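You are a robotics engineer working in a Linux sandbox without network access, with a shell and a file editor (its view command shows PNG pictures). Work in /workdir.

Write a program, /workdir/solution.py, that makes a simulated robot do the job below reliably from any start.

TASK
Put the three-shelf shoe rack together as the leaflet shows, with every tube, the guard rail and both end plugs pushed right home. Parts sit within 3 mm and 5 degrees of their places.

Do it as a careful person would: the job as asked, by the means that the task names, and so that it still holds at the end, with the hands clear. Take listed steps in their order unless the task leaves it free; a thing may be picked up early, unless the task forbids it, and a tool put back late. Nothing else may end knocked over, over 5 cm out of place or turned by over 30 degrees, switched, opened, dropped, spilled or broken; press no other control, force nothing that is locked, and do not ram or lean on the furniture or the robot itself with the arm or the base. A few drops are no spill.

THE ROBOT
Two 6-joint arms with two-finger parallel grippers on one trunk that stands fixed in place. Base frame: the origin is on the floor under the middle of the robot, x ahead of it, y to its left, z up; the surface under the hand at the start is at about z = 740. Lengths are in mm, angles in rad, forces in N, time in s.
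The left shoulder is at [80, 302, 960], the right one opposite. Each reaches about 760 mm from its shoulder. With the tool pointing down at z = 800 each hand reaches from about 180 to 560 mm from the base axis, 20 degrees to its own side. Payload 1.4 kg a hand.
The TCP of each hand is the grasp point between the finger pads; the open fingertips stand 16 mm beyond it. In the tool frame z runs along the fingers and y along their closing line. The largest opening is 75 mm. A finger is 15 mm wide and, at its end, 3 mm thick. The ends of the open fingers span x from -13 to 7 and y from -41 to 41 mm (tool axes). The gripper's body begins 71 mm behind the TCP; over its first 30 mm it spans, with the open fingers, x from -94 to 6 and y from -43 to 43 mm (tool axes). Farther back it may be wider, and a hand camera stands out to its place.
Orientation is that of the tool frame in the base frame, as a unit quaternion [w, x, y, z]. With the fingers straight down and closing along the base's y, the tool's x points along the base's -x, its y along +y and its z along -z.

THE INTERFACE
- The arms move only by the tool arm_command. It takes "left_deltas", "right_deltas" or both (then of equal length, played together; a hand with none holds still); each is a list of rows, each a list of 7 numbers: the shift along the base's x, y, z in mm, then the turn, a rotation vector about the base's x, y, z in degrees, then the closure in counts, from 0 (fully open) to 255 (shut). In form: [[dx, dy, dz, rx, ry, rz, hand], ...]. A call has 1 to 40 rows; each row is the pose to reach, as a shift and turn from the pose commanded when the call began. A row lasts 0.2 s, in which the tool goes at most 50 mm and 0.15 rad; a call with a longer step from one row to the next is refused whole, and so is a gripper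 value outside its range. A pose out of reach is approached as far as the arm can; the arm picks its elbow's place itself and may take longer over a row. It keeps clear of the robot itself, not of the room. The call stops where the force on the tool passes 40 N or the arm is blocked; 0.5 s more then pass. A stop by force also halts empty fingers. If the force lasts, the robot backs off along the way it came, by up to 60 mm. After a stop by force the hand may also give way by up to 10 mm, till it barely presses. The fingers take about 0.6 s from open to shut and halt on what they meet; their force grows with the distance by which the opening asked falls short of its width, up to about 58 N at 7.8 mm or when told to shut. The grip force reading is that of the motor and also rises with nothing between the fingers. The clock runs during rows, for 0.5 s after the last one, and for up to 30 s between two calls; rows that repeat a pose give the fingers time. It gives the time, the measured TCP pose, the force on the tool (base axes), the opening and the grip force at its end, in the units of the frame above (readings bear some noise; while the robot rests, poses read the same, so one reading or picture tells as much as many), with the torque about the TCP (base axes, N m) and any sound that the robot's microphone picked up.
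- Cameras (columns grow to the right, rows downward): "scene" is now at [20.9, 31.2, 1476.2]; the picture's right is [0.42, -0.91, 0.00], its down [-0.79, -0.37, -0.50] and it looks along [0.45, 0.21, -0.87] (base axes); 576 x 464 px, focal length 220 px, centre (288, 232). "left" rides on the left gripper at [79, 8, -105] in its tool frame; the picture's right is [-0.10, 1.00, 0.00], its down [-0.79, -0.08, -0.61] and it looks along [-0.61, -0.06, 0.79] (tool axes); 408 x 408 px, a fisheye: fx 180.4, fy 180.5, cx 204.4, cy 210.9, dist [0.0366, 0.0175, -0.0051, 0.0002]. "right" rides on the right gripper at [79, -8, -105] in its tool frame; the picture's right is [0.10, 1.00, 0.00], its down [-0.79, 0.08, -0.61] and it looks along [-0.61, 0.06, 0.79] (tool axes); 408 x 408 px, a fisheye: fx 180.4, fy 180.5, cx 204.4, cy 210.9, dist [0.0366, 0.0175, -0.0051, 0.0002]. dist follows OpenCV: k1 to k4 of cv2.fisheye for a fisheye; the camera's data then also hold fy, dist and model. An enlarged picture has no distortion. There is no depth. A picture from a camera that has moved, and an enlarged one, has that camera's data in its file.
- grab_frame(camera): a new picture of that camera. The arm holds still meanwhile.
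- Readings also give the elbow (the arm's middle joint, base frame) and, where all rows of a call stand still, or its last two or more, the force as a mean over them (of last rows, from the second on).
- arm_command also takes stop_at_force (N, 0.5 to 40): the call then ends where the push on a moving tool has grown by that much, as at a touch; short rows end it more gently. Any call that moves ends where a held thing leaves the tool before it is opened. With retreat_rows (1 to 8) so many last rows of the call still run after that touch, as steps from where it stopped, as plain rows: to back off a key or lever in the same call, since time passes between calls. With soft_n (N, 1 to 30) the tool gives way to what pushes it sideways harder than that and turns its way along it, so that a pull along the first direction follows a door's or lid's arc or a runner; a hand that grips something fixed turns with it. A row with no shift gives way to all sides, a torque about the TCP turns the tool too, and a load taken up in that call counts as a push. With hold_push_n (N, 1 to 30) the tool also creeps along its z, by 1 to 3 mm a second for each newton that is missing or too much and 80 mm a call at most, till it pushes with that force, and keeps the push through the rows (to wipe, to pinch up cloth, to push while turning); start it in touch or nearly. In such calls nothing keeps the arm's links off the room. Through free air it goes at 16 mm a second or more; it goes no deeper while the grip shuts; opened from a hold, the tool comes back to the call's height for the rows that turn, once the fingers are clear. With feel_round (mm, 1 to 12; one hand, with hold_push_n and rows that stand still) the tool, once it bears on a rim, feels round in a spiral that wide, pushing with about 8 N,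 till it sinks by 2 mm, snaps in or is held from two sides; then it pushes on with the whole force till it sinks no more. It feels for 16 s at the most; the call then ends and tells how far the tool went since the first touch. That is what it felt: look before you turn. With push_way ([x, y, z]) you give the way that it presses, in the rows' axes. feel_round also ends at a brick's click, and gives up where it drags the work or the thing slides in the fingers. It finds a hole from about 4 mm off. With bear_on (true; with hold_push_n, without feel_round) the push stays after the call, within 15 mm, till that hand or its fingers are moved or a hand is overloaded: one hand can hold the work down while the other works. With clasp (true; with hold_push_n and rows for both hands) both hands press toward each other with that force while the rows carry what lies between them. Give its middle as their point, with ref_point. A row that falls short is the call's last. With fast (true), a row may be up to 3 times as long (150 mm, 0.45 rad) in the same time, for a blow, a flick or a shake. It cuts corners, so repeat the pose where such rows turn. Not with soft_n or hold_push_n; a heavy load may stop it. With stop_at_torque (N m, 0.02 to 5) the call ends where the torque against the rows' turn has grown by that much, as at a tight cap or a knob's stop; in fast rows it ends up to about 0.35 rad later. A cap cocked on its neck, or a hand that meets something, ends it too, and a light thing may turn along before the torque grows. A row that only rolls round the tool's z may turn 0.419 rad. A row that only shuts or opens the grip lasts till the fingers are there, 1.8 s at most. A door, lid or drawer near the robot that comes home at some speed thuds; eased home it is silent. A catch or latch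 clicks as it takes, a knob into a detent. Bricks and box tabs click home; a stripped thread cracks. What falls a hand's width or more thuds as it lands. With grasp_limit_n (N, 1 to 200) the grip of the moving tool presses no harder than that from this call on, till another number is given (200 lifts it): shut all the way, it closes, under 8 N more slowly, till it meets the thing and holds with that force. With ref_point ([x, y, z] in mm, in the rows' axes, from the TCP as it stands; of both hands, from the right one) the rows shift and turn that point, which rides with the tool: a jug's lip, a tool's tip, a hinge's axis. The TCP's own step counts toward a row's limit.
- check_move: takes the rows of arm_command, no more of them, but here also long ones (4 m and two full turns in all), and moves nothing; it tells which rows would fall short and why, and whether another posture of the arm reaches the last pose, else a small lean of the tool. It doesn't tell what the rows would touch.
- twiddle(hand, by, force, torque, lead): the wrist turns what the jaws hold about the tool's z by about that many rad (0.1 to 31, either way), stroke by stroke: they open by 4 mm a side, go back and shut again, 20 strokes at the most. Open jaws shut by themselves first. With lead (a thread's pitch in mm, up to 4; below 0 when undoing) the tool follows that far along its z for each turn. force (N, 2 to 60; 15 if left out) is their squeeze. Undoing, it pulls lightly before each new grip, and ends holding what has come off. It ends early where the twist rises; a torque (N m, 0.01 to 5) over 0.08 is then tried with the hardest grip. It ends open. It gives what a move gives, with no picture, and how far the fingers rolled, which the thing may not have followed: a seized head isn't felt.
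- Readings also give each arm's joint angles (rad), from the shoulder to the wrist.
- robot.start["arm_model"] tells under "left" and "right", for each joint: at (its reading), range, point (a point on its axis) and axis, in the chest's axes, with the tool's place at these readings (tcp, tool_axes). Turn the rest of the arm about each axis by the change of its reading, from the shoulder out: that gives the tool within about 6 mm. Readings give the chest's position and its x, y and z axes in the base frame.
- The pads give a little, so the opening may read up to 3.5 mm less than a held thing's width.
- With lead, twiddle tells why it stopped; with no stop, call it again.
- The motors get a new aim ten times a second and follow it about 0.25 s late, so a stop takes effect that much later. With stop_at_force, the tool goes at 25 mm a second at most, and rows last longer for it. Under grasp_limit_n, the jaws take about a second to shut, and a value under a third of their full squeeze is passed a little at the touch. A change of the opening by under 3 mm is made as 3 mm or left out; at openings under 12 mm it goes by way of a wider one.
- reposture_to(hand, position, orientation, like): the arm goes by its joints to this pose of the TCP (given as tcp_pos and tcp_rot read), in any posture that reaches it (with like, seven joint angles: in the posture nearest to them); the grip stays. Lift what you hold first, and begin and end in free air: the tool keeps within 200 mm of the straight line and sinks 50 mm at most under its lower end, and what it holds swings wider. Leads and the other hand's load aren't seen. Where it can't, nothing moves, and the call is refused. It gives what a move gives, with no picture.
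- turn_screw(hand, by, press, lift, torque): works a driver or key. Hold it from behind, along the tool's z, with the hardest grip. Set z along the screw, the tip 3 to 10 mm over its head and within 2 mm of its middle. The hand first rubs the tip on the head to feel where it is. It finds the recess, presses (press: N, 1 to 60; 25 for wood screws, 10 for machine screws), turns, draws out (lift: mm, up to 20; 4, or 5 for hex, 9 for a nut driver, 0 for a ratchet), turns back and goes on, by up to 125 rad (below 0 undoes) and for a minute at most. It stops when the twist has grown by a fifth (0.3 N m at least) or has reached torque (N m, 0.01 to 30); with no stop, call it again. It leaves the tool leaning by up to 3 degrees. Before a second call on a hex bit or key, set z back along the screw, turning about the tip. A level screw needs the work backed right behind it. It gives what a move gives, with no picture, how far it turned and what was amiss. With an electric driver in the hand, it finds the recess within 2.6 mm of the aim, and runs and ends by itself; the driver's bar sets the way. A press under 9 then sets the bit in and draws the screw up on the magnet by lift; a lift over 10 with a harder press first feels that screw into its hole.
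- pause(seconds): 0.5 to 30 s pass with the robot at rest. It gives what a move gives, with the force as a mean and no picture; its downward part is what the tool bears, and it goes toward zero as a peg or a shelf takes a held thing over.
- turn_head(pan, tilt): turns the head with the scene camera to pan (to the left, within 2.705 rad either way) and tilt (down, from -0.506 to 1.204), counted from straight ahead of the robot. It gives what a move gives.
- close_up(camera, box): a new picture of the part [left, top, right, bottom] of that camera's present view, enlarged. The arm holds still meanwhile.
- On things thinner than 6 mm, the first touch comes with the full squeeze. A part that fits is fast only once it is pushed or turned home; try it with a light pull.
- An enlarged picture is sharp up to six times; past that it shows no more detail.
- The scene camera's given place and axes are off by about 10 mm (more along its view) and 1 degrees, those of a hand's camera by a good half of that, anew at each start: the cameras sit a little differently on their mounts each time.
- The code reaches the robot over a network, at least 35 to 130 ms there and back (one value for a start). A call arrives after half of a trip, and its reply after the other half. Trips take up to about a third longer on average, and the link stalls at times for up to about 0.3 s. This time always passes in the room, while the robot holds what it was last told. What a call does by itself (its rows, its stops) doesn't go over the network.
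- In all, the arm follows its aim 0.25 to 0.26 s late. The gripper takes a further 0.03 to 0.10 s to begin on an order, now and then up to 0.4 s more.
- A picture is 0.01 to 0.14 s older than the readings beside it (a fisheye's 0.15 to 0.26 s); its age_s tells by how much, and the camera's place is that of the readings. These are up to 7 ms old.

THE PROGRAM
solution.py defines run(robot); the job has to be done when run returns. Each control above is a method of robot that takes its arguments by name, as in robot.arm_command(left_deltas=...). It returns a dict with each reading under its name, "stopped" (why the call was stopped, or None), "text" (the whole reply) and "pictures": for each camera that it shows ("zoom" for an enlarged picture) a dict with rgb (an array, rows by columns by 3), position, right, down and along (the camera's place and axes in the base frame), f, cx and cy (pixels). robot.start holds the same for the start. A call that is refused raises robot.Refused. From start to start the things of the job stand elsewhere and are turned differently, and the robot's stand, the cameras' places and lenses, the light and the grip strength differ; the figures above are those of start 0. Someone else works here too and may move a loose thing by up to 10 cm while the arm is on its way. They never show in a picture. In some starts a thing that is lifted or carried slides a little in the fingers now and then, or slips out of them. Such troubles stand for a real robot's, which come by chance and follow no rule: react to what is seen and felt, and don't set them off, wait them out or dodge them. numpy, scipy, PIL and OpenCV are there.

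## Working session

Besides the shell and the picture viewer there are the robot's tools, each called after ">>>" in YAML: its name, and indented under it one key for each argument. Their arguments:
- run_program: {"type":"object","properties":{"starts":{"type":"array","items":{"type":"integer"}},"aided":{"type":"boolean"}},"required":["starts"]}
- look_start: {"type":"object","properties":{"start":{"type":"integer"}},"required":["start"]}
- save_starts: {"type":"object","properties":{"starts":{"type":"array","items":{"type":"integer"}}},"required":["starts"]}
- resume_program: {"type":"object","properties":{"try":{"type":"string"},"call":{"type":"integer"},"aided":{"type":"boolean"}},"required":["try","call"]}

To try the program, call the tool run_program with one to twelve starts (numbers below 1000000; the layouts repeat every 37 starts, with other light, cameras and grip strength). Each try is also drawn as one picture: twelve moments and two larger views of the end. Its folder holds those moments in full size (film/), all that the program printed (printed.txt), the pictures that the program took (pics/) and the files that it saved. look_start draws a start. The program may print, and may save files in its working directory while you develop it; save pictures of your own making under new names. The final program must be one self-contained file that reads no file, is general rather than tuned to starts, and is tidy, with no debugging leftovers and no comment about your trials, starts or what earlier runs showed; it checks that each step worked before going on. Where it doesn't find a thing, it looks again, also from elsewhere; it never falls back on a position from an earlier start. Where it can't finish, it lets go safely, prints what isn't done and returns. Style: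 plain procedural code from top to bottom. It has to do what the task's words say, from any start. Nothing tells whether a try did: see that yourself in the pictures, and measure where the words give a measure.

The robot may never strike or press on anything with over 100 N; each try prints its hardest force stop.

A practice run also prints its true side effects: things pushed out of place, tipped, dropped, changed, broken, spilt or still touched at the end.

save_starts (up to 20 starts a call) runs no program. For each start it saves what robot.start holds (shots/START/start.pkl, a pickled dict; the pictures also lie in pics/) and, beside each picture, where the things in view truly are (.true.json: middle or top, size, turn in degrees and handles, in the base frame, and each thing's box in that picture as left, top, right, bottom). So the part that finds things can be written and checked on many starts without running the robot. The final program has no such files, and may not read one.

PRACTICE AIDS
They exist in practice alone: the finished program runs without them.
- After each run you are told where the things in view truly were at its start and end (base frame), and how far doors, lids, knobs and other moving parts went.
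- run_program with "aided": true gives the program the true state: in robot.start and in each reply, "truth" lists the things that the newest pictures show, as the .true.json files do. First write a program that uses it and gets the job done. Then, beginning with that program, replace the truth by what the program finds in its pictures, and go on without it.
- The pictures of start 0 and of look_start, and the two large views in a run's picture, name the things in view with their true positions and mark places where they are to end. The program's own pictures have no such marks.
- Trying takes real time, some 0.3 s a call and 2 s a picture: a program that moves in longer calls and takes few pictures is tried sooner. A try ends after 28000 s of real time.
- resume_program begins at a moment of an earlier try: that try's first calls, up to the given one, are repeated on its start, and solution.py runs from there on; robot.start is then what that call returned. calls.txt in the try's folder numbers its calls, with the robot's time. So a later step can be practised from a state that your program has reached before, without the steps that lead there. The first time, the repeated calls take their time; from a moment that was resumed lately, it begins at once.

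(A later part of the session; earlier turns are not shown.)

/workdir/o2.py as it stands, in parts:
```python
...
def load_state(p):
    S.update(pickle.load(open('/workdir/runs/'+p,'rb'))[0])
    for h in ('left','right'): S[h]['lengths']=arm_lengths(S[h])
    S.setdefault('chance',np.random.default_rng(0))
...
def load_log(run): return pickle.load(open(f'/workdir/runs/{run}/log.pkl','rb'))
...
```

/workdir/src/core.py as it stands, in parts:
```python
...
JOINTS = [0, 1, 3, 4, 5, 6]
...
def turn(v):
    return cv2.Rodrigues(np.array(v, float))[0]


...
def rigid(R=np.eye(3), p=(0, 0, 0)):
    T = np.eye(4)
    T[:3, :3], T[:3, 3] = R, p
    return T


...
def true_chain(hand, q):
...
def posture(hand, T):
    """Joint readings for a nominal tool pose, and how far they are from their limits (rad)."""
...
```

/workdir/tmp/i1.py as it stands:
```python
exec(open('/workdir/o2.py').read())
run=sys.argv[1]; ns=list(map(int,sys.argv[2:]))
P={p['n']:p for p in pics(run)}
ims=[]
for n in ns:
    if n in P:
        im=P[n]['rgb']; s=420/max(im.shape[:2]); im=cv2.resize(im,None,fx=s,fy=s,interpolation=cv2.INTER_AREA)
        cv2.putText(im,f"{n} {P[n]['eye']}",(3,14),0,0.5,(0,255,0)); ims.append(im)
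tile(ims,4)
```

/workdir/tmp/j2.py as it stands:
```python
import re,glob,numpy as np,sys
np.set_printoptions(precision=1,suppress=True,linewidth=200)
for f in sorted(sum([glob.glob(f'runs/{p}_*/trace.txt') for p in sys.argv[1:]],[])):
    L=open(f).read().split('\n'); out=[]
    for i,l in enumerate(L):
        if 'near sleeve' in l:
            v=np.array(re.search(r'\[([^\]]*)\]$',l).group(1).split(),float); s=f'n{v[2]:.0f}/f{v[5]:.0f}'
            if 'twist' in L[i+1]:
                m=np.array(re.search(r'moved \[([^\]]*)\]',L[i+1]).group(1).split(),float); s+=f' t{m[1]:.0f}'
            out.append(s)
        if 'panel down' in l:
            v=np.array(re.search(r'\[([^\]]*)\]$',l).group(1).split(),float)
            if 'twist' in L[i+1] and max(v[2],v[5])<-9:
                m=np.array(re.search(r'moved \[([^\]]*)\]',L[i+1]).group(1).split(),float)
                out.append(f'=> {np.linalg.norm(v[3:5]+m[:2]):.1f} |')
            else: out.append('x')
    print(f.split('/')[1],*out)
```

>>> run_program:
  starts: [8,23,35,32]

```text
start 8: the program ran to its end; ended at 1167 s after 588 calls; force stops 0; side effects: none; picture: runs/054_start8/film.png
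truly, at the start (base frame, mm): printed rack shelf middle [501.0, 358.0, 759.0], turned -88.0 degrees; printed rack shelf middle [400.0, 750.0, 759.0], turned 0.0 degrees; printed rack shelf middle [410.0, -70.0, 759.0], turned 0.0 degrees; upright rack tube middle [261.0, 304.0, 833.0], turned -91.0 degrees; upright rack tube middle [260.0, 252.0, 833.0], turned -91.0 degrees; upright rack tube middle [260.0, 200.0, 833.0], turned -91.0 degrees; upright rack tube middle [259.0, 148.0, 833.0], turned -91.0 degrees; upright rack tube middle [317.0, 303.0, 833.0], turned -91.0 degrees; upright rack tube middle [316.0, 251.0, 833.0], turned -91.0 degrees; upright rack tube middle [316.0, 200.0, 833.0], turned -91.0 degrees; upright rack tube middle [315.0, 147.0, 833.0], turned -91.0 degrees; stiff rack panel middle [213.0, 475.0, 812.0], turned -91.0 degrees; stiff rack panel middle [250.0, 476.0, 812.0], turned -91.0 degrees; stiff rack panel middle [287.0, 474.0, 812.0], turned -91.0 degrees; stiff rack panel middle [324.0, 474.0, 812.0], turned -91.0 degrees; rack end plug middle [210.0, 270.0, 766.0], turned -91.0 degrees
truly, at the end (base frame, mm): printed rack shelf middle [514.0, 308.0, 759.0], turned -90.0 degrees; printed rack shelf middle [515.0, 308.0, 926.0], turned -91.0 degrees; printed rack shelf middle [516.0, 308.0, 1093.0], turned -91.0 degrees; upright rack tube middle [399.0, 97.0, 1009.0], turned -84.0 degrees; stiff rack panel middle [517.0, 520.0, 839.0], turned 180.0 degrees; stiff rack panel middle [518.0, 520.0, 1006.0], turned 179.0 degrees; stiff rack panel middle [513.0, 96.0, 1006.0], turned 179.0 degrees; stiff rack panel middle [513.0, 97.0, 839.0], turned 180.0 degrees; rack end plug middle [400.0, 97.0, 1110.0], turned -49.0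 degrees; rack end plug middle [404.0, 520.0, 1110.0], turned 12.0 degrees; bent guard rail middle [630.0, 306.0, 1134.0], turned -91.0 degrees; small red t-shirt middle [371.0, -315.0, 776.0], its own corners (two of the hem, then the upper outer ends) [[375.0, -394.0, 745.0], [367.0, -322.0, 745.0], [469.0, -266.0, 745.0], [294.0, -370.0, 745.0]], the middle of its top edge [394.0, -231.0, 749.0], 20% lying open; washing basket middle [380.0, -318.0, 785.0], turned 0.0 degrees; rack parts board middle [266.0, 352.0, 759.0], turned -88.0 degrees
The rack is put together.

start 23: the program ran to its end; ended at 54 s after 82 calls; force stops 0; side effects: none; picture: runs/054_start23/film.png
truly, at the start (base frame, mm): printed rack shelf middle [501.0, 351.0, 759.0], turned -90.0 degrees; printed rack shelf middle [404.0, 760.0, 759.0], turned 0.0 degrees; printed rack shelf middle [384.0, -66.0, 759.0], turned -1.0 degrees; upright rack tube middle [259.0, 294.0, 833.0], turned -90.0 degrees; upright rack tube middle [259.0, 243.0, 833.0], turned -90.0 degrees; upright rack tube middle [259.0, 191.0, 833.0], turned -90.0 degrees; upright rack tube middle [259.0, 139.0, 833.0], turned -90.0 degrees; upright rack tube middle [315.0, 294.0, 833.0], turned -90.0 degrees; upright rack tube middle [315.0, 242.0, 833.0], turned -90.0 degrees; upright rack tube middle [315.0, 191.0, 833.0], turned -90.0 degrees; upright rack tube middle [315.0, 138.0, 833.0], turned -90.0 degrees; stiff rack panel middle [209.0, 465.0, 812.0], turned -90.0 degrees; stiff rack panel middle [246.0, 466.0, 812.0], turned -90.0 degrees; stiff rack panel middle [283.0, 465.0, 812.0], turned -90.0 degrees; stiff rack panel middle [320.0, 465.0, 812.0], turned -90.0 degrees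; rack end plug middle [209.0, 260.0, 766.0], turned -90.0 degrees
truly, at the end (base frame, mm): printed rack shelf middle [501.0, 351.0, 759.0], turned -90.0 degrees; printed rack shelf middle [404.0, 760.0, 759.0], turned 0.0 degrees; printed rack shelf middle [384.0, -66.0, 759.0], turned -1.0 degrees; upright rack tube middle [259.0, 294.0, 833.0], turned -90.0 degrees; upright rack tube middle [259.0, 243.0, 833.0], turned -90.0 degrees; upright rack tube middle [259.0, 191.0, 833.0], turned -90.0 degrees; upright rack tube middle [259.0, 139.0, 833.0], turned -90.0 degrees; upright rack tube middle [315.0, 294.0, 833.0], turned -90.0 degrees; upright rack tube middle [315.0, 242.0, 833.0], turned -90.0 degrees; upright rack tube middle [315.0, 191.0, 833.0], turned -90.0 degrees; upright rack tube middle [315.0, 138.0, 833.0], turned -90.0 degrees; stiff rack panel middle [209.0, 465.0, 812.0], turned -90.0 degrees; stiff rack panel middle [246.0, 466.0, 812.0], turned -90.0 degrees; stiff rack panel middle [283.0, 465.0, 812.0], turned -90.0 degrees; stiff rack panel middle [320.0, 465.0, 812.0], turned -90.0 degrees; rack end plug middle [209.0, 260.0, 766.0], turned -90.0 degrees
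Stopped, as not all parts are to be seen. Not done: the base shelf, the lower tubes, the lower panels, the middle shelf, the upper tubes, the upper panels, the top shelf, the guard rail, the end plugs.

start 35: the program ran to its end; ended at 935 s after 539 calls; force stops 0; side effects: none; picture: runs/054_start35/film.png
truly, at the start (base frame, mm): printed rack shelf middle [502.0, 361.0, 759.0], turned -88.0 degrees; printed rack shelf middle [395.0, 769.0, 759.0], turned 2.0 degrees; printed rack shelf middle [400.0, -70.0, 759.0], turned 0.0 degrees; upright rack tube middle [259.0, 294.0, 833.0], turned -90.0 degrees; upright rack tube middle [259.0, 243.0, 833.0], turned -90.0 degrees; upright rack tube middle [259.0, 191.0, 833.0], turned -90.0 degrees; upright rack tube middle [259.0, 138.0, 833.0], turned -90.0 degrees; upright rack tube middle [315.0, 294.0, 833.0], turned -90.0 degrees; upright rack tube middle [315.0, 242.0, 833.0], turned -90.0 degrees; upright rack tube middle [315.0, 191.0, 833.0], turned -90.0 degrees; upright rack tube middle [315.0, 138.0, 833.0], turned -90.0 degrees; stiff rack panel middle [209.0, 465.0, 812.0], turned -90.0 degrees; stiff rack panel middle [246.0, 466.0, 812.0], turned -90.0 degrees; stiff rack panel middle [283.0, 465.0, 812.0], turned -90.0 degrees; stiff rack panel middle [320.0, 465.0, 812.0], turned -90.0 degrees; rack end plug middle [209.0, 260.0, 766.0], turned -90.0 degrees
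truly, at the end (base frame, mm): printed rack shelf middle [504.0, 297.0, 759.0], turned -91.0 degrees; printed rack shelf middle [504.0, 297.0, 926.0], turned -91.0 degrees; printed rack shelf middle [503.0, 297.0, 1093.0], turned -91.0 degrees; upright rack tube middle [387.0, 87.0, 842.0], turned -91.0 degrees; stiff rack panel middle [507.0, 509.0, 839.0], turned 179.0 degrees; stiff rack panel middle [506.0, 509.0, 1006.0], turned 179.0 degrees; stiff rack panel middle [501.0, 86.0, 1006.0], turned 179.0 degrees; stiff rack panel middle [501.0, 86.0, 839.0], turned 179.0 degrees; rack end plug middle [221.0, 262.0, 766.0], turned -88.0 degrees; rack end plug middle [224.0, 182.0, 766.0], turned -89.0 degrees; bent guard rail middle [182.0, 341.0, 792.0], turned -88.0 degrees; small red t-shirt middle [371.0, -315.0, 776.0], its own corners (two of the hem, then the upper outer ends) [[375.0, -394.0, 745.0], [367.0, -322.0, 745.0], [469.0, -266.0, 745.0], [294.0, -370.0, 745.0]], the middle of its top edge [394.0, -231.0, 749.0], 20% lying open; washing basket middle [380.0, -318.0, 785.0], turned 0.0 degrees; rack parts board middle [256.0, 343.0, 759.0], turned -88.0 degrees
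Stopped, as the rail is out of reach. Not done: the guard rail, the end plugs.

start 32: the program ran to its end; ended at 1070 s after 555 calls; force stops 0; side effects: none; picture: runs/054_start32/film.png
truly, at the start (base frame, mm): printed rack shelf middle [557.0, 347.0, 759.0], turned -89.0 degrees; printed rack shelf middle [455.0, 755.0, 759.0], turned 1.0 degrees; printed rack shelf middle [414.0, -60.0, 759.0], turned 1.0 degrees; upright rack tube middle [309.0, 300.0, 833.0], turned -91.0 degrees; upright rack tube middle [308.0, 249.0, 833.0], turned -91.0 degrees; upright rack tube middle [307.0, 197.0, 833.0], turned -91.0 degrees; upright rack tube middle [306.0, 144.0, 833.0], turned -91.0 degrees; upright rack tube middle [365.0, 299.0, 833.0], turned -91.0 degrees; upright rack tube middle [364.0, 247.0, 833.0], turned -91.0 degrees; upright rack tube middle [363.0, 195.0, 833.0], turned -91.0 degrees; upright rack tube middle [362.0, 143.0, 833.0], turned -91.0 degrees; stiff rack panel middle [262.0, 472.0, 812.0], turned -91.0 degrees; stiff rack panel middle [300.0, 471.0, 812.0], turned -91.0 degrees; stiff rack panel middle [337.0, 470.0, 812.0], turned -91.0 degrees; stiff rack panel middle [374.0, 470.0, 812.0], turned -91.0 degrees; rack end plug middle [258.0, 267.0, 766.0], turned -91.0 degrees
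truly, at the end (base frame, mm): printed rack shelf middle [557.0, 301.0, 759.0], turned -90.0 degrees; printed rack shelf middle [557.0, 301.0, 926.0], turned -90.0 degrees; printed rack shelf middle [556.0, 301.0, 1093.0], turned -90.0 degrees; stiff rack panel middle [557.0, 512.0, 839.0], turned -180.0 degrees; stiff rack panel middle [557.0, 513.0, 1006.0], turned -180.0 degrees; stiff rack panel middle [556.0, 89.0, 1006.0], turned 180.0 degrees; stiff rack panel middle [557.0, 89.0, 839.0], turned -180.0 degrees; rack end plug middle [442.0, 89.0, 1110.0], turned -51.0 degrees; rack end plug middle [442.0, 512.0, 1110.0], turned 0.0 degrees; bent guard rail middle [670.0, 301.0, 1134.0], turned -90.0 degrees; small red t-shirt middle [421.0, -315.0, 776.0], its own corners (two of the hem, then the upper outer ends) [[425.0, -394.0, 745.0], [417.0, -322.0, 745.0], [519.0, -266.0, 745.0], [344.0, -370.0, 745.0]], the middle of its top edge [444.0, -231.0, 749.0], 20% lying open; washing basket middle [430.0, -318.0, 785.0], turned 0.0 degrees; rack parts board middle [296.0, 346.0, 759.0], turned -91.0 degrees
The rack is put together.
```

```bash
cd /workdir && for s in 8 35 32; do echo == $s; grep "MISHAP\|failed\|  !\|Traceback\|STOP\|push shelf\|in slot\|slid\|rail stands\|rail grips\| bar " runs/054_start$s/trace.txt | cut -c1-260 | head -24; done; echo; head -30 runs/054_start23/trace.txt | cut -c1-200; python3 tmp/j2.py 054
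```

```text
== 8
[422 771s] push shelf 20 [-0.34  0.17 -0.93] 0.80
[428 788s]   in slot [ 1.03  0.9  -0.09]
[469 913s] slide board [256.37 301.58 772.  ] [ 0.13 -0.22 -0.97] 0.65
[479 939s]   slid [10.13  1.77] 20.30
[484 951s] rail stands scene sides 2.1 s15|scene sides 1.8 s13|scene sides 2.0 s2|scene sides 1.2 s42 NO turn [0.03 0.   3.23] moved [11.7   3.25  0.04] sd [2.3 0.3 1. ]
[484 951s] rail grips [0.   0.   0.   1.75 0.   0.  ] 1.00 [-170.    0.    0.] 60.00
[488 959s] rail stands scene sides 1.8 s4|scene sides 1.7 s14|scene sides 1.4 s3 turn [ 0.01 -0.01  0.5 ] moved [ 1.34 -3.02  0.32] sd [1.1 0.7 1. ]
== 35
[416 719s] push shelf 40 [-0.34  0.17 -0.93] 0.80
[421 733s]   in slot [-0.15  0.23  0.68]
[425 745s] MISHAP the hands find no place to meet
[440 751s] push shelf 15 [-0.34  0.17 -0.93] 0.80
[446 770s]   in slot [-0.6  -1.38 -0.43]
[485 890s] slide board [255.01 291.76 772.  ] [ 0.21 -0.37 -0.91] 0.55
[494 914s]   slid [ 3.71 -1.73] 19.90
[499 925s] rail stands scene sides 2.0 s8|scene sides 1.2 s266 NO|scene sides 2.0 s8|scene sides 1.4 s7 turn [0.34 0.   1.61] moved [10.15  5.54 -0.02] sd [0.8 0.3 1. ]
[499 925s] MISHAP the rail is out of reach
[504 925s] bar 2.34 [177.93 337.5  828.5    0.    -0.     1.6 ]
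[507 925s] rail stands scene sides 2.0 s4|scene sides 1.1 s52 NO|scene sides 2.0 s8|scene sides 1.3 s4 turn [ 0.03 -0.   -0.03] moved [-0.16  3.78 -0.05] sd [1.  0.4 1. ]
[507 925s] MISHAP the rail is out of reach
[512 925s] bar 2.33 [177.93 337.5  828.5    0.    -0.     1.6 ]
[515 925s] rail stands scene sides 2.0 s4|scene sides 1.1 s31 NO|scene sides 2.1 s6|scene sides 1.1 s3 turn [-0.15 -0.    0.01] moved [-0.14  4.05 -0.06] sd [1.1 0.4 1. ]
[515 925s] MISHAP the rail is out of reach
[520 925s] bar 2.33 [177.92 337.5  828.5    0.    -0.     1.6 ]
[523 925s] rail stands scene sides 2.0 s4|scene sides 1.1 s56 NO|scene sides 2.1 s5|scene sides 1.3 s5 turn [ 0.18 -0.   -0.02] moved [-0.1   3.93 -0.07] sd [0.9 0.4 1. ]
[523 925s] MISHAP the rail is out of reach
[528 925s] bar 2.34 [177.92 337.5  828.5    0.    -0.     1.6 ]
[531 925s] rail stands scene sides 2.0 s4|scene sides 1.1 s21 NO|scene sides 2.0 s8|scene sides 1.5 s5 turn [ 0.19 -0.   -0.03] moved [-0.16  3.94 -0.05] sd [1.  0.4 1. ]
[531 925s] MISHAP the rail is out of reach
[536 925s] bar 2.33 [177.93 337.5  828.5    0.    -0.     1.6 ]
[539 925s] rail stands scene sides 2.0 s4|scene sides 1.2 s66 NO|scene sides 2.1 s8|scene sides 1.5 s5 turn [ 0.2  -0.   -0.04] moved [-0.18  3.92 -0.06] sd [0.8 0.4 1. ]
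[539 925s] MISHAP the rail is out of reach
== 32
[400 721s] push shelf 15 [-0.34  0.17 -0.93] 0.80
[406 737s]   in slot [-1.19 -0.87  0.25]
[452 862s] rail stands scene sides 1.7 s4|scene sides 1.1 s99 NO|scene sides 1.8 s1|scene sides 0.9 s11 turn [ 0.19 -0.    0.05] moved [ 0.54  3.79 -0.05] sd [0.7 0.3 1. ]
[452 862s] rail grips [0.   0.   0.   1.75 0.   0.  ] 1.00 [-125.    0.    0.] 60.00
[456 871s] rail stands scene sides 1.5 s4|scene sides 1.0 s359 NO|scene sides 1.9 s0|scene sides 1.2 s5 turn [-0.6  -0.    0.04] moved [-0.13 -2.91 -0.08] sd [0.5 0.3 1. ]

[0 0s]   tight route [8] 6 12 1035 [12.64 12.64]
[1 4s]   tight route [8] 137 517 1186 [12.78 25.27]
[6 17s] search 0.92 [525. 343.] -90.00
[6 17s] search 0.87 [401. -69.] 0.00
[6 17s] search 0.81 [433. 755.] 0.00
[8 17s] search 0.91 [521. 343.] -90.00
[8 17s] search 0.86 [401. -69.] 0.00
[8 17s] search 0.82 [429. 751.] 0.00
[9 17s] see_shelf 121 [521.68 344.72 780.12   0.32  -0.98 -90.52]
[10 17s] see_shelf 107 [399.05 -70.06 781.26  -0.52  -0.78  -1.66]
[11 17s] see_shelf 100 [430.68 755.59 775.53  -0.41  -0.91  -0.5 ]
[11 17s] level [ 0.16  0.09  0.12  0.05  0.28  0.   -0.12 -0.4  -0.21 -0.17  0.08  0.11]
[12 17s] see_shelf 128 [511.22 350.09 778.     0.     0.   -90.53]
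[13 17s] see_shelf 100 [388.49 -64.75 778.    -0.     0.    -1.65]
[14 17s] see_shelf 90 [420.15 760.94 778.    -0.    -0.    -0.47]
[18 17s] tubes [1.29 1.27 1.27 1.25 1.23 1.19 1.18 1.16 0.96 0.79]
[18 17s] panels [2.48 2.44 2.21 0.23 0.22 0.06]
[22 25s] search 0.91 [525. 347.] -90.00
[22 25s] search 0.91 [401. -69.] 0.00
[22 25s] search 0.80 [429. 755.] 0.00
[24 25s] search 0.91 [521. 347.] -90.00
[24 25s] search 0.87 [401. -69.] 0.00
[24 25s] search 0.80 [429. 751.] 0.00
[25 25s] see_shelf 123 [521.38 345.13 780.09   0.38  -0.95 -90.46]
[26 25s] see_shelf 106 [399.08 -69.62 781.2   -0.52  -0.87  -1.63]
[27 25s] see_shelf 98 [430.19 755.97 775.77  -0.43  -0.94  -0.47]
[27 25s] level [ 0.16  0.02 -0.07 -0.21  0.25 -0.09  0.12 -0.22 -0.08 -0.15  0.17  0.1 ]
[28 25s] see_shelf 125 [510.39 350.2  778.     0.     0.   -90.49]
[29 25s] see_shelf 103 [388.14 -64.61 778.    -0.     0.    -1.62]
[30 25s] see_shelf 87 [419.19 760.99 778.    -0.    -0.    -0.44]
054_start23
054_start32 n-9/f9 t0 => 2.9 | n-10/f7 t-2 => 2.0 | n-12/f6 t0 => 3.0 | n-12/f5 t1 => 3.0 |
054_start35 n-10/f8 t0 => 0.1 | n-11/f8 t1 => 0.3 | n-10/f7 t0 => 0.7 | n-12/f5 t2 => 0.7 |
054_start8 n-11/f7 t0 => 0.7 | n-9/f10 t1 => 1.9 | n-11/f6 t0 => 3.4 | n-10/f7 t1 => 0.7 |
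```

```bash
cd /workdir && awk -F'[][ ]' '$2>=414 && $2<=452' runs/054_start35/trace.txt | grep "see_shelf\|push\|missed" | cut -c1-150; python3 - <<'E'
exec(open('/workdir/o2.py').read())
for r,a,b in (('054_start35',419,424),('054_start35',488,497),('054_start8',473,482)):
    print(r); load_state(r+'/end.pkl')
    h='right' if a<430 else 'left'
    for e in load_log(r):
        if a<=e['n']<=b and 'r' in e and h+'_deltas' in e['rows']:
            c=e['cmd0'][h]; s=np.array(e['rows'][h+'_deltas']); C=rigid(turn(np.radians(s[3:6]))@c[:3,:3], c[:3,3]+s[:3])
            q=np.array(e['r'][h+'_joint angles'])[JOINTS]; T=true_chain(h,q)[0]
            print(e['n'],T[:3,3].round(1),T[:3,2].round(2),'lag',(e['r'][h+'_tcp_pos']-C[:3,3]).round(1),'F',e['r'][h+'_contact_force'],'dq',((posture(h,C)[0]-q)*1000).round(),'gap',e['r'][h+'_finger_gap'])
E
python3 tmp/i1.py 054_start23 15 16 17 18
```

```text
[414 719s] see_shelf 98 [497.77 297.47 945.    -0.     0.   -90.47]
[416 719s] see_shelf 121 [395.12 -70.12 778.     0.     0.     0.23]
[416 719s] push shelf 40 [-0.34  0.17 -0.93] 0.80
[419 729s] see_shelf 37 [395.11 -70.11 778.     0.     0.     0.24]
[425 745s] see_shelf 120 [424.71 -70.78 778.     0.     0.     0.43]
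[429 751s] see_shelf 97 [497.77 297.47 945.    -0.     0.   -90.48]
[431 751s] see_shelf 124 [424.72 -70.73 778.     0.     0.     0.44]
[440 751s] see_shelf 119 [424.7  -70.77 778.     0.     0.     0.43]
[440 751s] push shelf 15 [-0.34  0.17 -0.93] 0.80
[443 764s] see_shelf 34 [424.69 -70.79 778.     0.     0.     0.45]
[450 780s] see_shelf 124 [433.92 -71.17 778.     0.     0.     0.56]
054_start35
420 [199.7 -73.  793.4] [-0.34  0.17 -0.93] lag [2.2 1.3 0.9] F [0.4, -0.9, 0.3] dq [ 1. -0.  7. -4. -2. -1.] gap 0.0
421 [199.5 -73.1 776.5] [-0.34  0.17 -0.93] lag [1.6 1.  1.9] F [0.2, 0.1, 0.1] dq [ 1.  8.  1. -2. -2.  2.] gap 0.0
422 [236.9 -75.  780.4] [-0.36  0.17 -0.92] lag [-7.9 -1.1  5.4] F [-1.9, -1.4, 3.1] dq [ -7.  15.  -6. -24.  16. -10.] gap 0.0
423 [233.1 -73.4 825.6] [-0.34  0.17 -0.92] lag [-1.8  0.  -2.2] F [1.5, 0.7, -2.1] dq [-2. -6. -3.  3.  5.  1.] gap 0.0
424 [ 247.1 -301.3 1121.5] [ 0.83 -0.01 -0.56] lag [ 2.6 -0.4  1.7] F [-0.2, 0.2, 0.3] dq [-3. -2. -1. 15. -5.  5.] gap 0.0
054_start35
488 [256.4 291.4 773.5] [ 0.21 -0.37 -0.9 ] lag [2.4 1.5 1.9] F [-0.4, -0.1, 1.3] dq [ 6.  9.  6. -9.  1.  6.] gap 36.0
489 [255.3 291.6 772. ] [ 0.21 -0.36 -0.91] lag [1.3 1.3 0.5] F [0.4, 0.5, 1.0] dq [ 1. -2.  8. -9. -2.  3.] gap 36.0
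490 [254.9 291.5 771.7] [ 0.21 -0.36 -0.91] lag [ 0.4  0.8 -0.3] F [0.9, -0.4, 0.1] dq [ 5. -0. -1.  2.  5.  8.] gap 36.0
491 [252.6 290.7 771.4] [ 0.21 -0.37 -0.91] lag [-1.8 -1.4 -0.3] F [0.2, 1.1, 0.8] dq [  1.  -2.   1. -10.   7.  -1.] gap 19.1
492 [253.8 290.2 770.6] [ 0.12 -0.36 -0.92] lag [-26.6   0.1  -0.8] F [-8.6, -0.1, 9.0] dq [  1.  22. -20. -94.  -8.  15.] gap 19.8
493 [255.9 289.1 769.1] [ 0.1  -0.37 -0.92] lag [-27.5  -0.2  -2.4] F [-12.6, 1.2, 18.3] dq [  3.   1.  -8. -99.  -8. -15.] gap 19.9
494 [256.8 288.8 769.4] [ 0.1  -0.37 -0.92] lag [-0.8  0.4  0. ] F [-12.9, 0.7, 17.8] dq [-2.  3. -0. -3. -3.  2.] gap 19.9
495 [265.3 288.8 768.1] [ 0.13 -0.37 -0.92] lag [ 8.3 -0.  -1.1] F [-8.7, 0.7, 11.8] dq [-2. -8.  4. 35.  0. -9.] gap 36.0
496 [319.7 291.1 811.5] [ 0.31 -0.37 -0.88] lag [54.4  1.   2.8] F [0.5, 0.1, 0.0] dq [ -0. -39.  21. 210.  19.   1.] gap 35.9
497 [ 106.4  562.8 1058.5] [ 0.1   0.57 -0.82] lag [-0.2 -2.8 -2. ] F [0.0, -1.2, -0.8] dq [ -5.  14. -16.   3.  -4.   6.] gap 35.9
054_start8
473 [256.1 299.3 772.8] [ 0.13 -0.23 -0.96] lag [ 0.8 -0.4  1.3] F [-0.4, 0.1, -0.3] dq [-2. 10. -3.  2. -3. -5.] gap 36.0
474 [256.8 299.6 772.2] [ 0.14 -0.23 -0.96] lag [-0.7 -0.7 -0. ] F [-0.3, 0.1, -0.5] dq [-6.  3. -5.  3. -5. -4.] gap 36.0
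475 [254.5 301.3 772.3] [ 0.13 -0.22 -0.97] lag [-2.1 -0.6 -0. ] F [-0.1, 1.1, 0.2] dq [-2.  5. -5. -1. -2. -8.] gap 36.0
476 [254.6 301.7 772.3] [ 0.13 -0.22 -0.97] lag [-0.  -0.8  0. ] F [-1.0, -0.3, 0.7] dq [ 0.  3. -2.  3.  4.  5.] gap 19.1
477 [255.8 302.3 772.3] [ 0.04 -0.22 -0.98] lag [-26.4   0.3   0.3] F [-7.8, -2.1, 5.8] dq [ -2.  17. -21. -84.  -1.   5.] gap 20.0
478 [258.8 303.  770.6] [ 0.03 -0.21 -0.98] lag [-26.6   1.9  -1.5] F [-12.3, -2.2, 12.0] dq [ -3.  -0. -12. -85. -13. -10.] gap 20.6
479 [264.6 303.4 770.7] [ 0.05 -0.21 -0.98] lag [ 4.9  0.8 -0.2] F [-9.5, -1.2, 11.0] dq [-2.  3. -2. 23. -8. -6.] gap 20.3
480 [280.  299.3 768.5] [ 0.1  -0.23 -0.97] lag [21.1 -3.3 -1.9] F [-4.4, -1.5, 3.3] dq [ -2. -17.  12.  76.  15.  -6.] gap 36.2
481 [330.4 296.9 809.7] [ 0.26 -0.25 -0.93] lag [48.9 -3.7  0.3] F [0.3, -0.3, 0.1] dq [  1. -39.  23. 187.  19.   4.] gap 36.2
482 [ 109.1  566.4 1060.3] [ 0.09  0.57 -0.82] lag [ 3.2  0.5 -1. ] F [0.7, -0.4, -0.8] dq [-22.  -1.  -4.   8. -18.  -3.] gap 36.2
```

View /workdir/tmp/a.png

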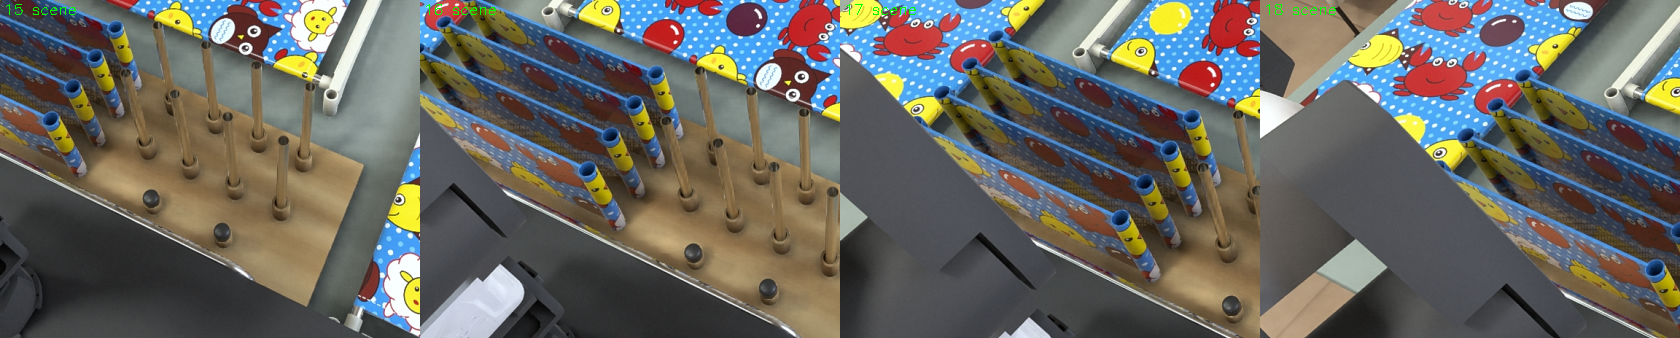

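```bash
cd /workdir && wc -l src/*.py && cat src/core.py
```

```text
   245 src/core.py
    85 src/dev.py
   344 src/move.py
   325 src/parts.py
   280 src/see.py
   134 src/shelves.py
  1336 src/steps.py
  2749 total
import itertools

import cv2
import numpy as np
from scipy.sparse.csgraph import dijkstra
from scipy.spatial.distance import cdist
from scipy.spatial.transform import Rotation

# Lengths are in mm. Poses are 4x4 matrices in the table frame, which is the
# base frame as the scene camera sees it, levelled on the shelves.
JOINTS = [0, 1, 3, 4, 5, 6]
UP = np.array([0.0, 0.0, 1.0])
FULL_OPEN = 75.0
OTHER = dict(left='right', right='left')

S = {}


class Failed(Exception):
    """Something did not go as planned."""


# ---------------------------------------------------------------- geometry

def turn(v):
    return cv2.Rodrigues(np.array(v, float))[0]


def turn_vector(R):
    return Rotation.from_matrix(R).as_rotvec()


def rigid(R=np.eye(3), p=(0, 0, 0)):
    T = np.eye(4)
    T[:3, :3], T[:3, 3] = R, p
    return T


def shift(x=0.0, y=0.0, z=0.0):
    return rigid(p=(x, y, z))


def flat(x, y, z, yaw):
    return rigid(turn([0, 0, yaw]), (x, y, z))


def inv(T):
    return rigid(T[:3, :3].T, -T[:3, :3].T @ T[:3, 3])


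def put(T, P):
    return np.asarray(P, float) @ T[:3, :3].T + T[:3, 3]


def nudge(x):
    return rigid(turn(x[3:6]), x[:3])


def twist(T):
    return np.r_[T[:3, 3], turn_vector(T[:3, :3])]


def about(point, v):
    R = turn(v)
    return rigid(R, point - R @ point)


def unit(v):
    return np.asarray(v, float) / np.linalg.norm(v)


def yaw_of(T):
    return np.arctan2(T[1, 0], T[0, 0])


def tool(p, yaw, pitch, roll=0.0):
    """Tool pose with the fingers heading `yaw`, dipping by `pitch` (degrees)."""
    a, b = np.radians([yaw, pitch])
    z = np.array([np.cos(b) * np.cos(a), np.cos(b) * np.sin(a), -np.sin(b)])
    y = np.array([-np.sin(a), np.cos(a), 0.0])
    return rigid(np.c_[np.cross(y, z), y, z] @ turn([0, 0, np.radians(roll)]), p)


def blend(A, B, s):
    R = turn(s * turn_vector(B[:3, :3] @ A[:3, :3].T)) @ A[:3, :3]
    return rigid(R, A[:3, 3] + s * (B[:3, 3] - A[:3, 3]))


def gap_between(A, B):
    return np.r_[B[:3, 3] - A[:3, 3], turn_vector(B[:3, :3] @ A[:3, :3].T)]


# ---------------------------------------------------------------- the arms
# Each arm carries an error model that is learned from its camera's pictures:
# joint offsets, sag, play, a passing joint error, its foot and its camera mount.

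OFFSET, SAG, PLAY, PASSING, FOOT, MOUNT = (slice(6 * k, 6 * k + 6) for k in range(6))
STIFFNESS = np.array([80.0, 80.0, 80.0, 10.0, 10.0, 10.0])
PASSING_SIZE = np.radians([0.05, 0.06, 0.08, 0.12, 0.12, 0.12])


def start_arm(hand):
    model = S['robot'].start['arm_model'][hand]
    size = np.r_[np.radians([1, 1, 1.5, 2, 2, 2, 0, 0.04, 0.08, 0.4, 0.4, 0.4, 0.08, 0, 0, 0, 0.06, 0.03]),
                 PASSING_SIZE, 12, 12, 6, np.radians([0.5, 0.5, 1]), 6, 6, 6, np.radians([0.5, 0.5, 0.5])]
    arm = dict(axis=np.array([unit(model['axis'][k]) for k in JOINTS]),
               point=np.array(model['point'])[JOINTS] + S['robot'].start['chest position'],
               at=np.array(model['at'])[JOINTS], range=np.array(model['range'])[JOINTS],
               tcp=rigid(Rotation.from_matrix(np.array(model['tool_axes']).T).as_matrix(),
                         np.add(model['tcp'], S['robot'].start['chest position'])),
               x=np.zeros(36), cov=np.diag(size ** 2), way=np.zeros(6), closure=0, q=None, held=None)
    arm['x'][PLAY] = np.radians([-0.07, 0, 0, 0, -0.05, -0.02])
    arm['lengths'] = arm_lengths(arm)
    S[hand] = arm
    read_arm(hand, S['robot'].start)
    arm['command'] = chain(hand, arm['q'])[0]
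    arm['mount'] = inv(arm['command']) @ camera_pose(S['robot'].start['pictures'][hand])


def arm_lengths(arm):
    foot, shoulder, elbow, wrist, yaw_point, roll_point = arm['point']
    upper, fore = elbow - shoulder, wrist - elbow
    bend = arm['at'][2] - np.arccos(unit(upper) @ unit(fore))
    link = np.linalg.norm(np.cross(yaw_point - wrist, arm['axis'][4]))
    centre = put(inv(arm['tcp']), yaw_point + arm['axis'][4] * ((roll_point - yaw_point) @ arm['axis'][4]))
    sense = np.sign(arm['axis'][4] @ np.cross(arm['axis'][3], arm['tcp'][:3, 2]))
    return (np.linalg.norm(upper), np.linalg.norm(fore), link, -centre[2], -centre[0],
            np.linalg.norm((shoulder - foot)[:2]), bend, sense)


def chain(hand, q):
    """Nominal tool pose, and every joint's axis and a point on it."""
    arm, T, axes, points = S[hand], np.eye(4), [], []
    for axis, point, angle in zip(arm['axis'], arm['point'], q - arm['at']):
        axes.append(T[:3, :3] @ axis)
        points.append(put(T, point))
        T = T @ about(point, axis * angle)
    return T @ arm['tcp'], np.array(axes), np.array(points)


def jacobian(T, axes, points):
    return np.c_[np.cross(axes, T[:3, 3] - points), axes].T


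def own_weight(T, axes, points):
    """Rough torque of gravity on every joint (N m)."""
    centres = np.vstack([points[0], (points[1:4] + points[2:5]) / 2, points[5], put(T, [-40, 0, -90])])
    weights = 9.8e-3 * np.array([0, 1.4, 1.0, 0.45, 0.4, 0.6])
    return np.array([axes[j] @ np.cross(weights[j:] @ (centres[j:] - points[j]), -UP) for j in range(6)])


def true_chain(hand, q):
    arm = S[hand]
    x = arm['x']
    load = own_weight(*chain(hand, q)) - [0, 7, 5.5, 1, 0, 0]
    T, axes, points = chain(hand, q + x[OFFSET] + x[SAG] * load + x[PLAY] * arm['way'] + x[PASSING])
    foot = shift(*x[FOOT][:3]) @ about(arm['point'][0], x[FOOT][3:])
    return foot @ T, axes @ foot[:3, :3].T, put(foot, points), load


def read_arm(hand, reply):
    arm = S[hand]
    q = np.array(reply[hand + '_joint angles'])[JOINTS]
    T, axes, points = chain(hand, q)
    J = jacobian(T, axes, points)[:3]
    q = q + J.T @ np.linalg.solve(J @ J.T + 400 ** 2 * np.eye(3), reply[hand + '_tcp_pos'] - T[:3, 3])
    if arm['q'] is not None:
        step = q - arm['q']
        step *= np.abs(step) > 0.0008
        arm['way'] = np.clip(arm['way'] + step / 0.0015, -1, 1)
        keep = np.ones(36)
        keep[PASSING] = np.exp(-np.abs(step).max() / 0.25)
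        arm['x'] *= keep
        arm['cov'] *= np.outer(keep, keep)
        arm['cov'][PASSING, PASSING] += np.diag((1 - keep[PASSING] ** 2 + 0.01) * PASSING_SIZE ** 2)
    arm.update(q=q, gap=reply[hand + '_finger_gap'], force=np.array(reply[hand + '_contact_force']))


def where(hand):
    """Best guess of the tool's true pose."""
    return true_chain(hand, S[hand]['q'])[0]


def camera_of(hand):
    return where(hand) @ S[hand]['mount'] @ nudge(S[hand]['x'][MOUNT])


def camera_slopes(hand):
    """How the camera's pose, in its own axes, follows the arm's error model."""
    arm, C = S[hand], camera_of(hand)
    _, axes, points, load = true_chain(hand, arm['q'])
    own = np.kron(np.eye(2), C[:3, :3].T)
    J = own @ jacobian(C, axes, points)
    foot = own @ np.c_[np.eye(6)[:, :3], jacobian(C, np.eye(3), arm['point'][[0, 0, 0]])]
    return np.c_[J, J * load, J * arm['way'], J, foot, np.eye(6)]


def learn_arm(hand, seen, spread):
    """Kalman update of the error model from a camera pose that was measured."""
    arm, H = S[hand], camera_slopes(hand)
    K = arm['cov'] @ H.T @ np.linalg.inv(H @ arm['cov'] @ H.T + spread)
    arm['x'] = arm['x'] + K @ twist(inv(camera_of(hand)) @ seen)
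    arm['cov'] = arm['cov'] - K @ H @ arm['cov']
    arm['cov'] = (arm['cov'] + arm['cov'].T) / 2


def bearing(hand, p):
    """Direction of a point from the arm's foot (degrees)."""
    d = np.asarray(p)[:2] - S[hand]['point'][0][:2]
    return np.degrees(np.arctan2(d[1], d[0]))


def posture(hand, T):
    """Joint readings for a nominal tool pose, and how far they are from their limits (rad)."""
    arm = S[hand]
    upper, fore, link, hand_length, aside, shoulder_out, bend, sense = arm['lengths']
    wrist = put(T, [-aside, 0, -hand_length])
    heading = np.radians(bearing(hand, wrist))
    out, across = np.array([np.cos(heading), np.sin(heading), 0]), np.array([-np.sin(heading), np.cos(heading), 0])
    z = T[:3, 2]
    dip = np.arctan2(-z[2], z @ out) + np.pi / 2
    reach = np.array([np.linalg.norm((wrist - arm['point'][0])[:2]) - shoulder_out, wrist[2] - arm['point'][1][2]])
    reach -= link * np.array([np.sin(dip), np.cos(dip)])
    cosine = (reach @ reach - upper ** 2 - fore ** 2) / (2 * upper * fore)
    elbow = np.arccos(np.clip(cosine, -1, 1))
    shoulder = np.arctan2(*reach) - np.arctan2(fore * np.sin(elbow), upper + fore * np.cos(elbow))
    q = np.array([heading * arm['axis'][0][2], shoulder, elbow + bend, dip - shoulder - elbow - bend,
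                  np.arccos(sense * z @ across), np.arctan2(sense * across @ T[:3, 0], across @ T[:3, 1])])
    return q, min((q - arm['range'][:, 0]).min(), (arm['range'][:, 1] - q).min(), 1.3 * (0.97 - cosine))


def joints_for(hand, target, rounds=4):
    """Joint readings that bring the true tool to `target`, and their margin."""
    T = target
    for _ in range(rounds):
        q, margin = posture(hand, T)
        T = chain(hand, q)[0] @ inv(true_chain(hand, q)[0]) @ target
    return q, margin


def reach(hand, target):
    q, margin = joints_for(hand, target)
    if margin < -0.03:
        raise Failed(f'the {hand} hand cannot reach {np.round(target[:3, 3])}')
    return q
```

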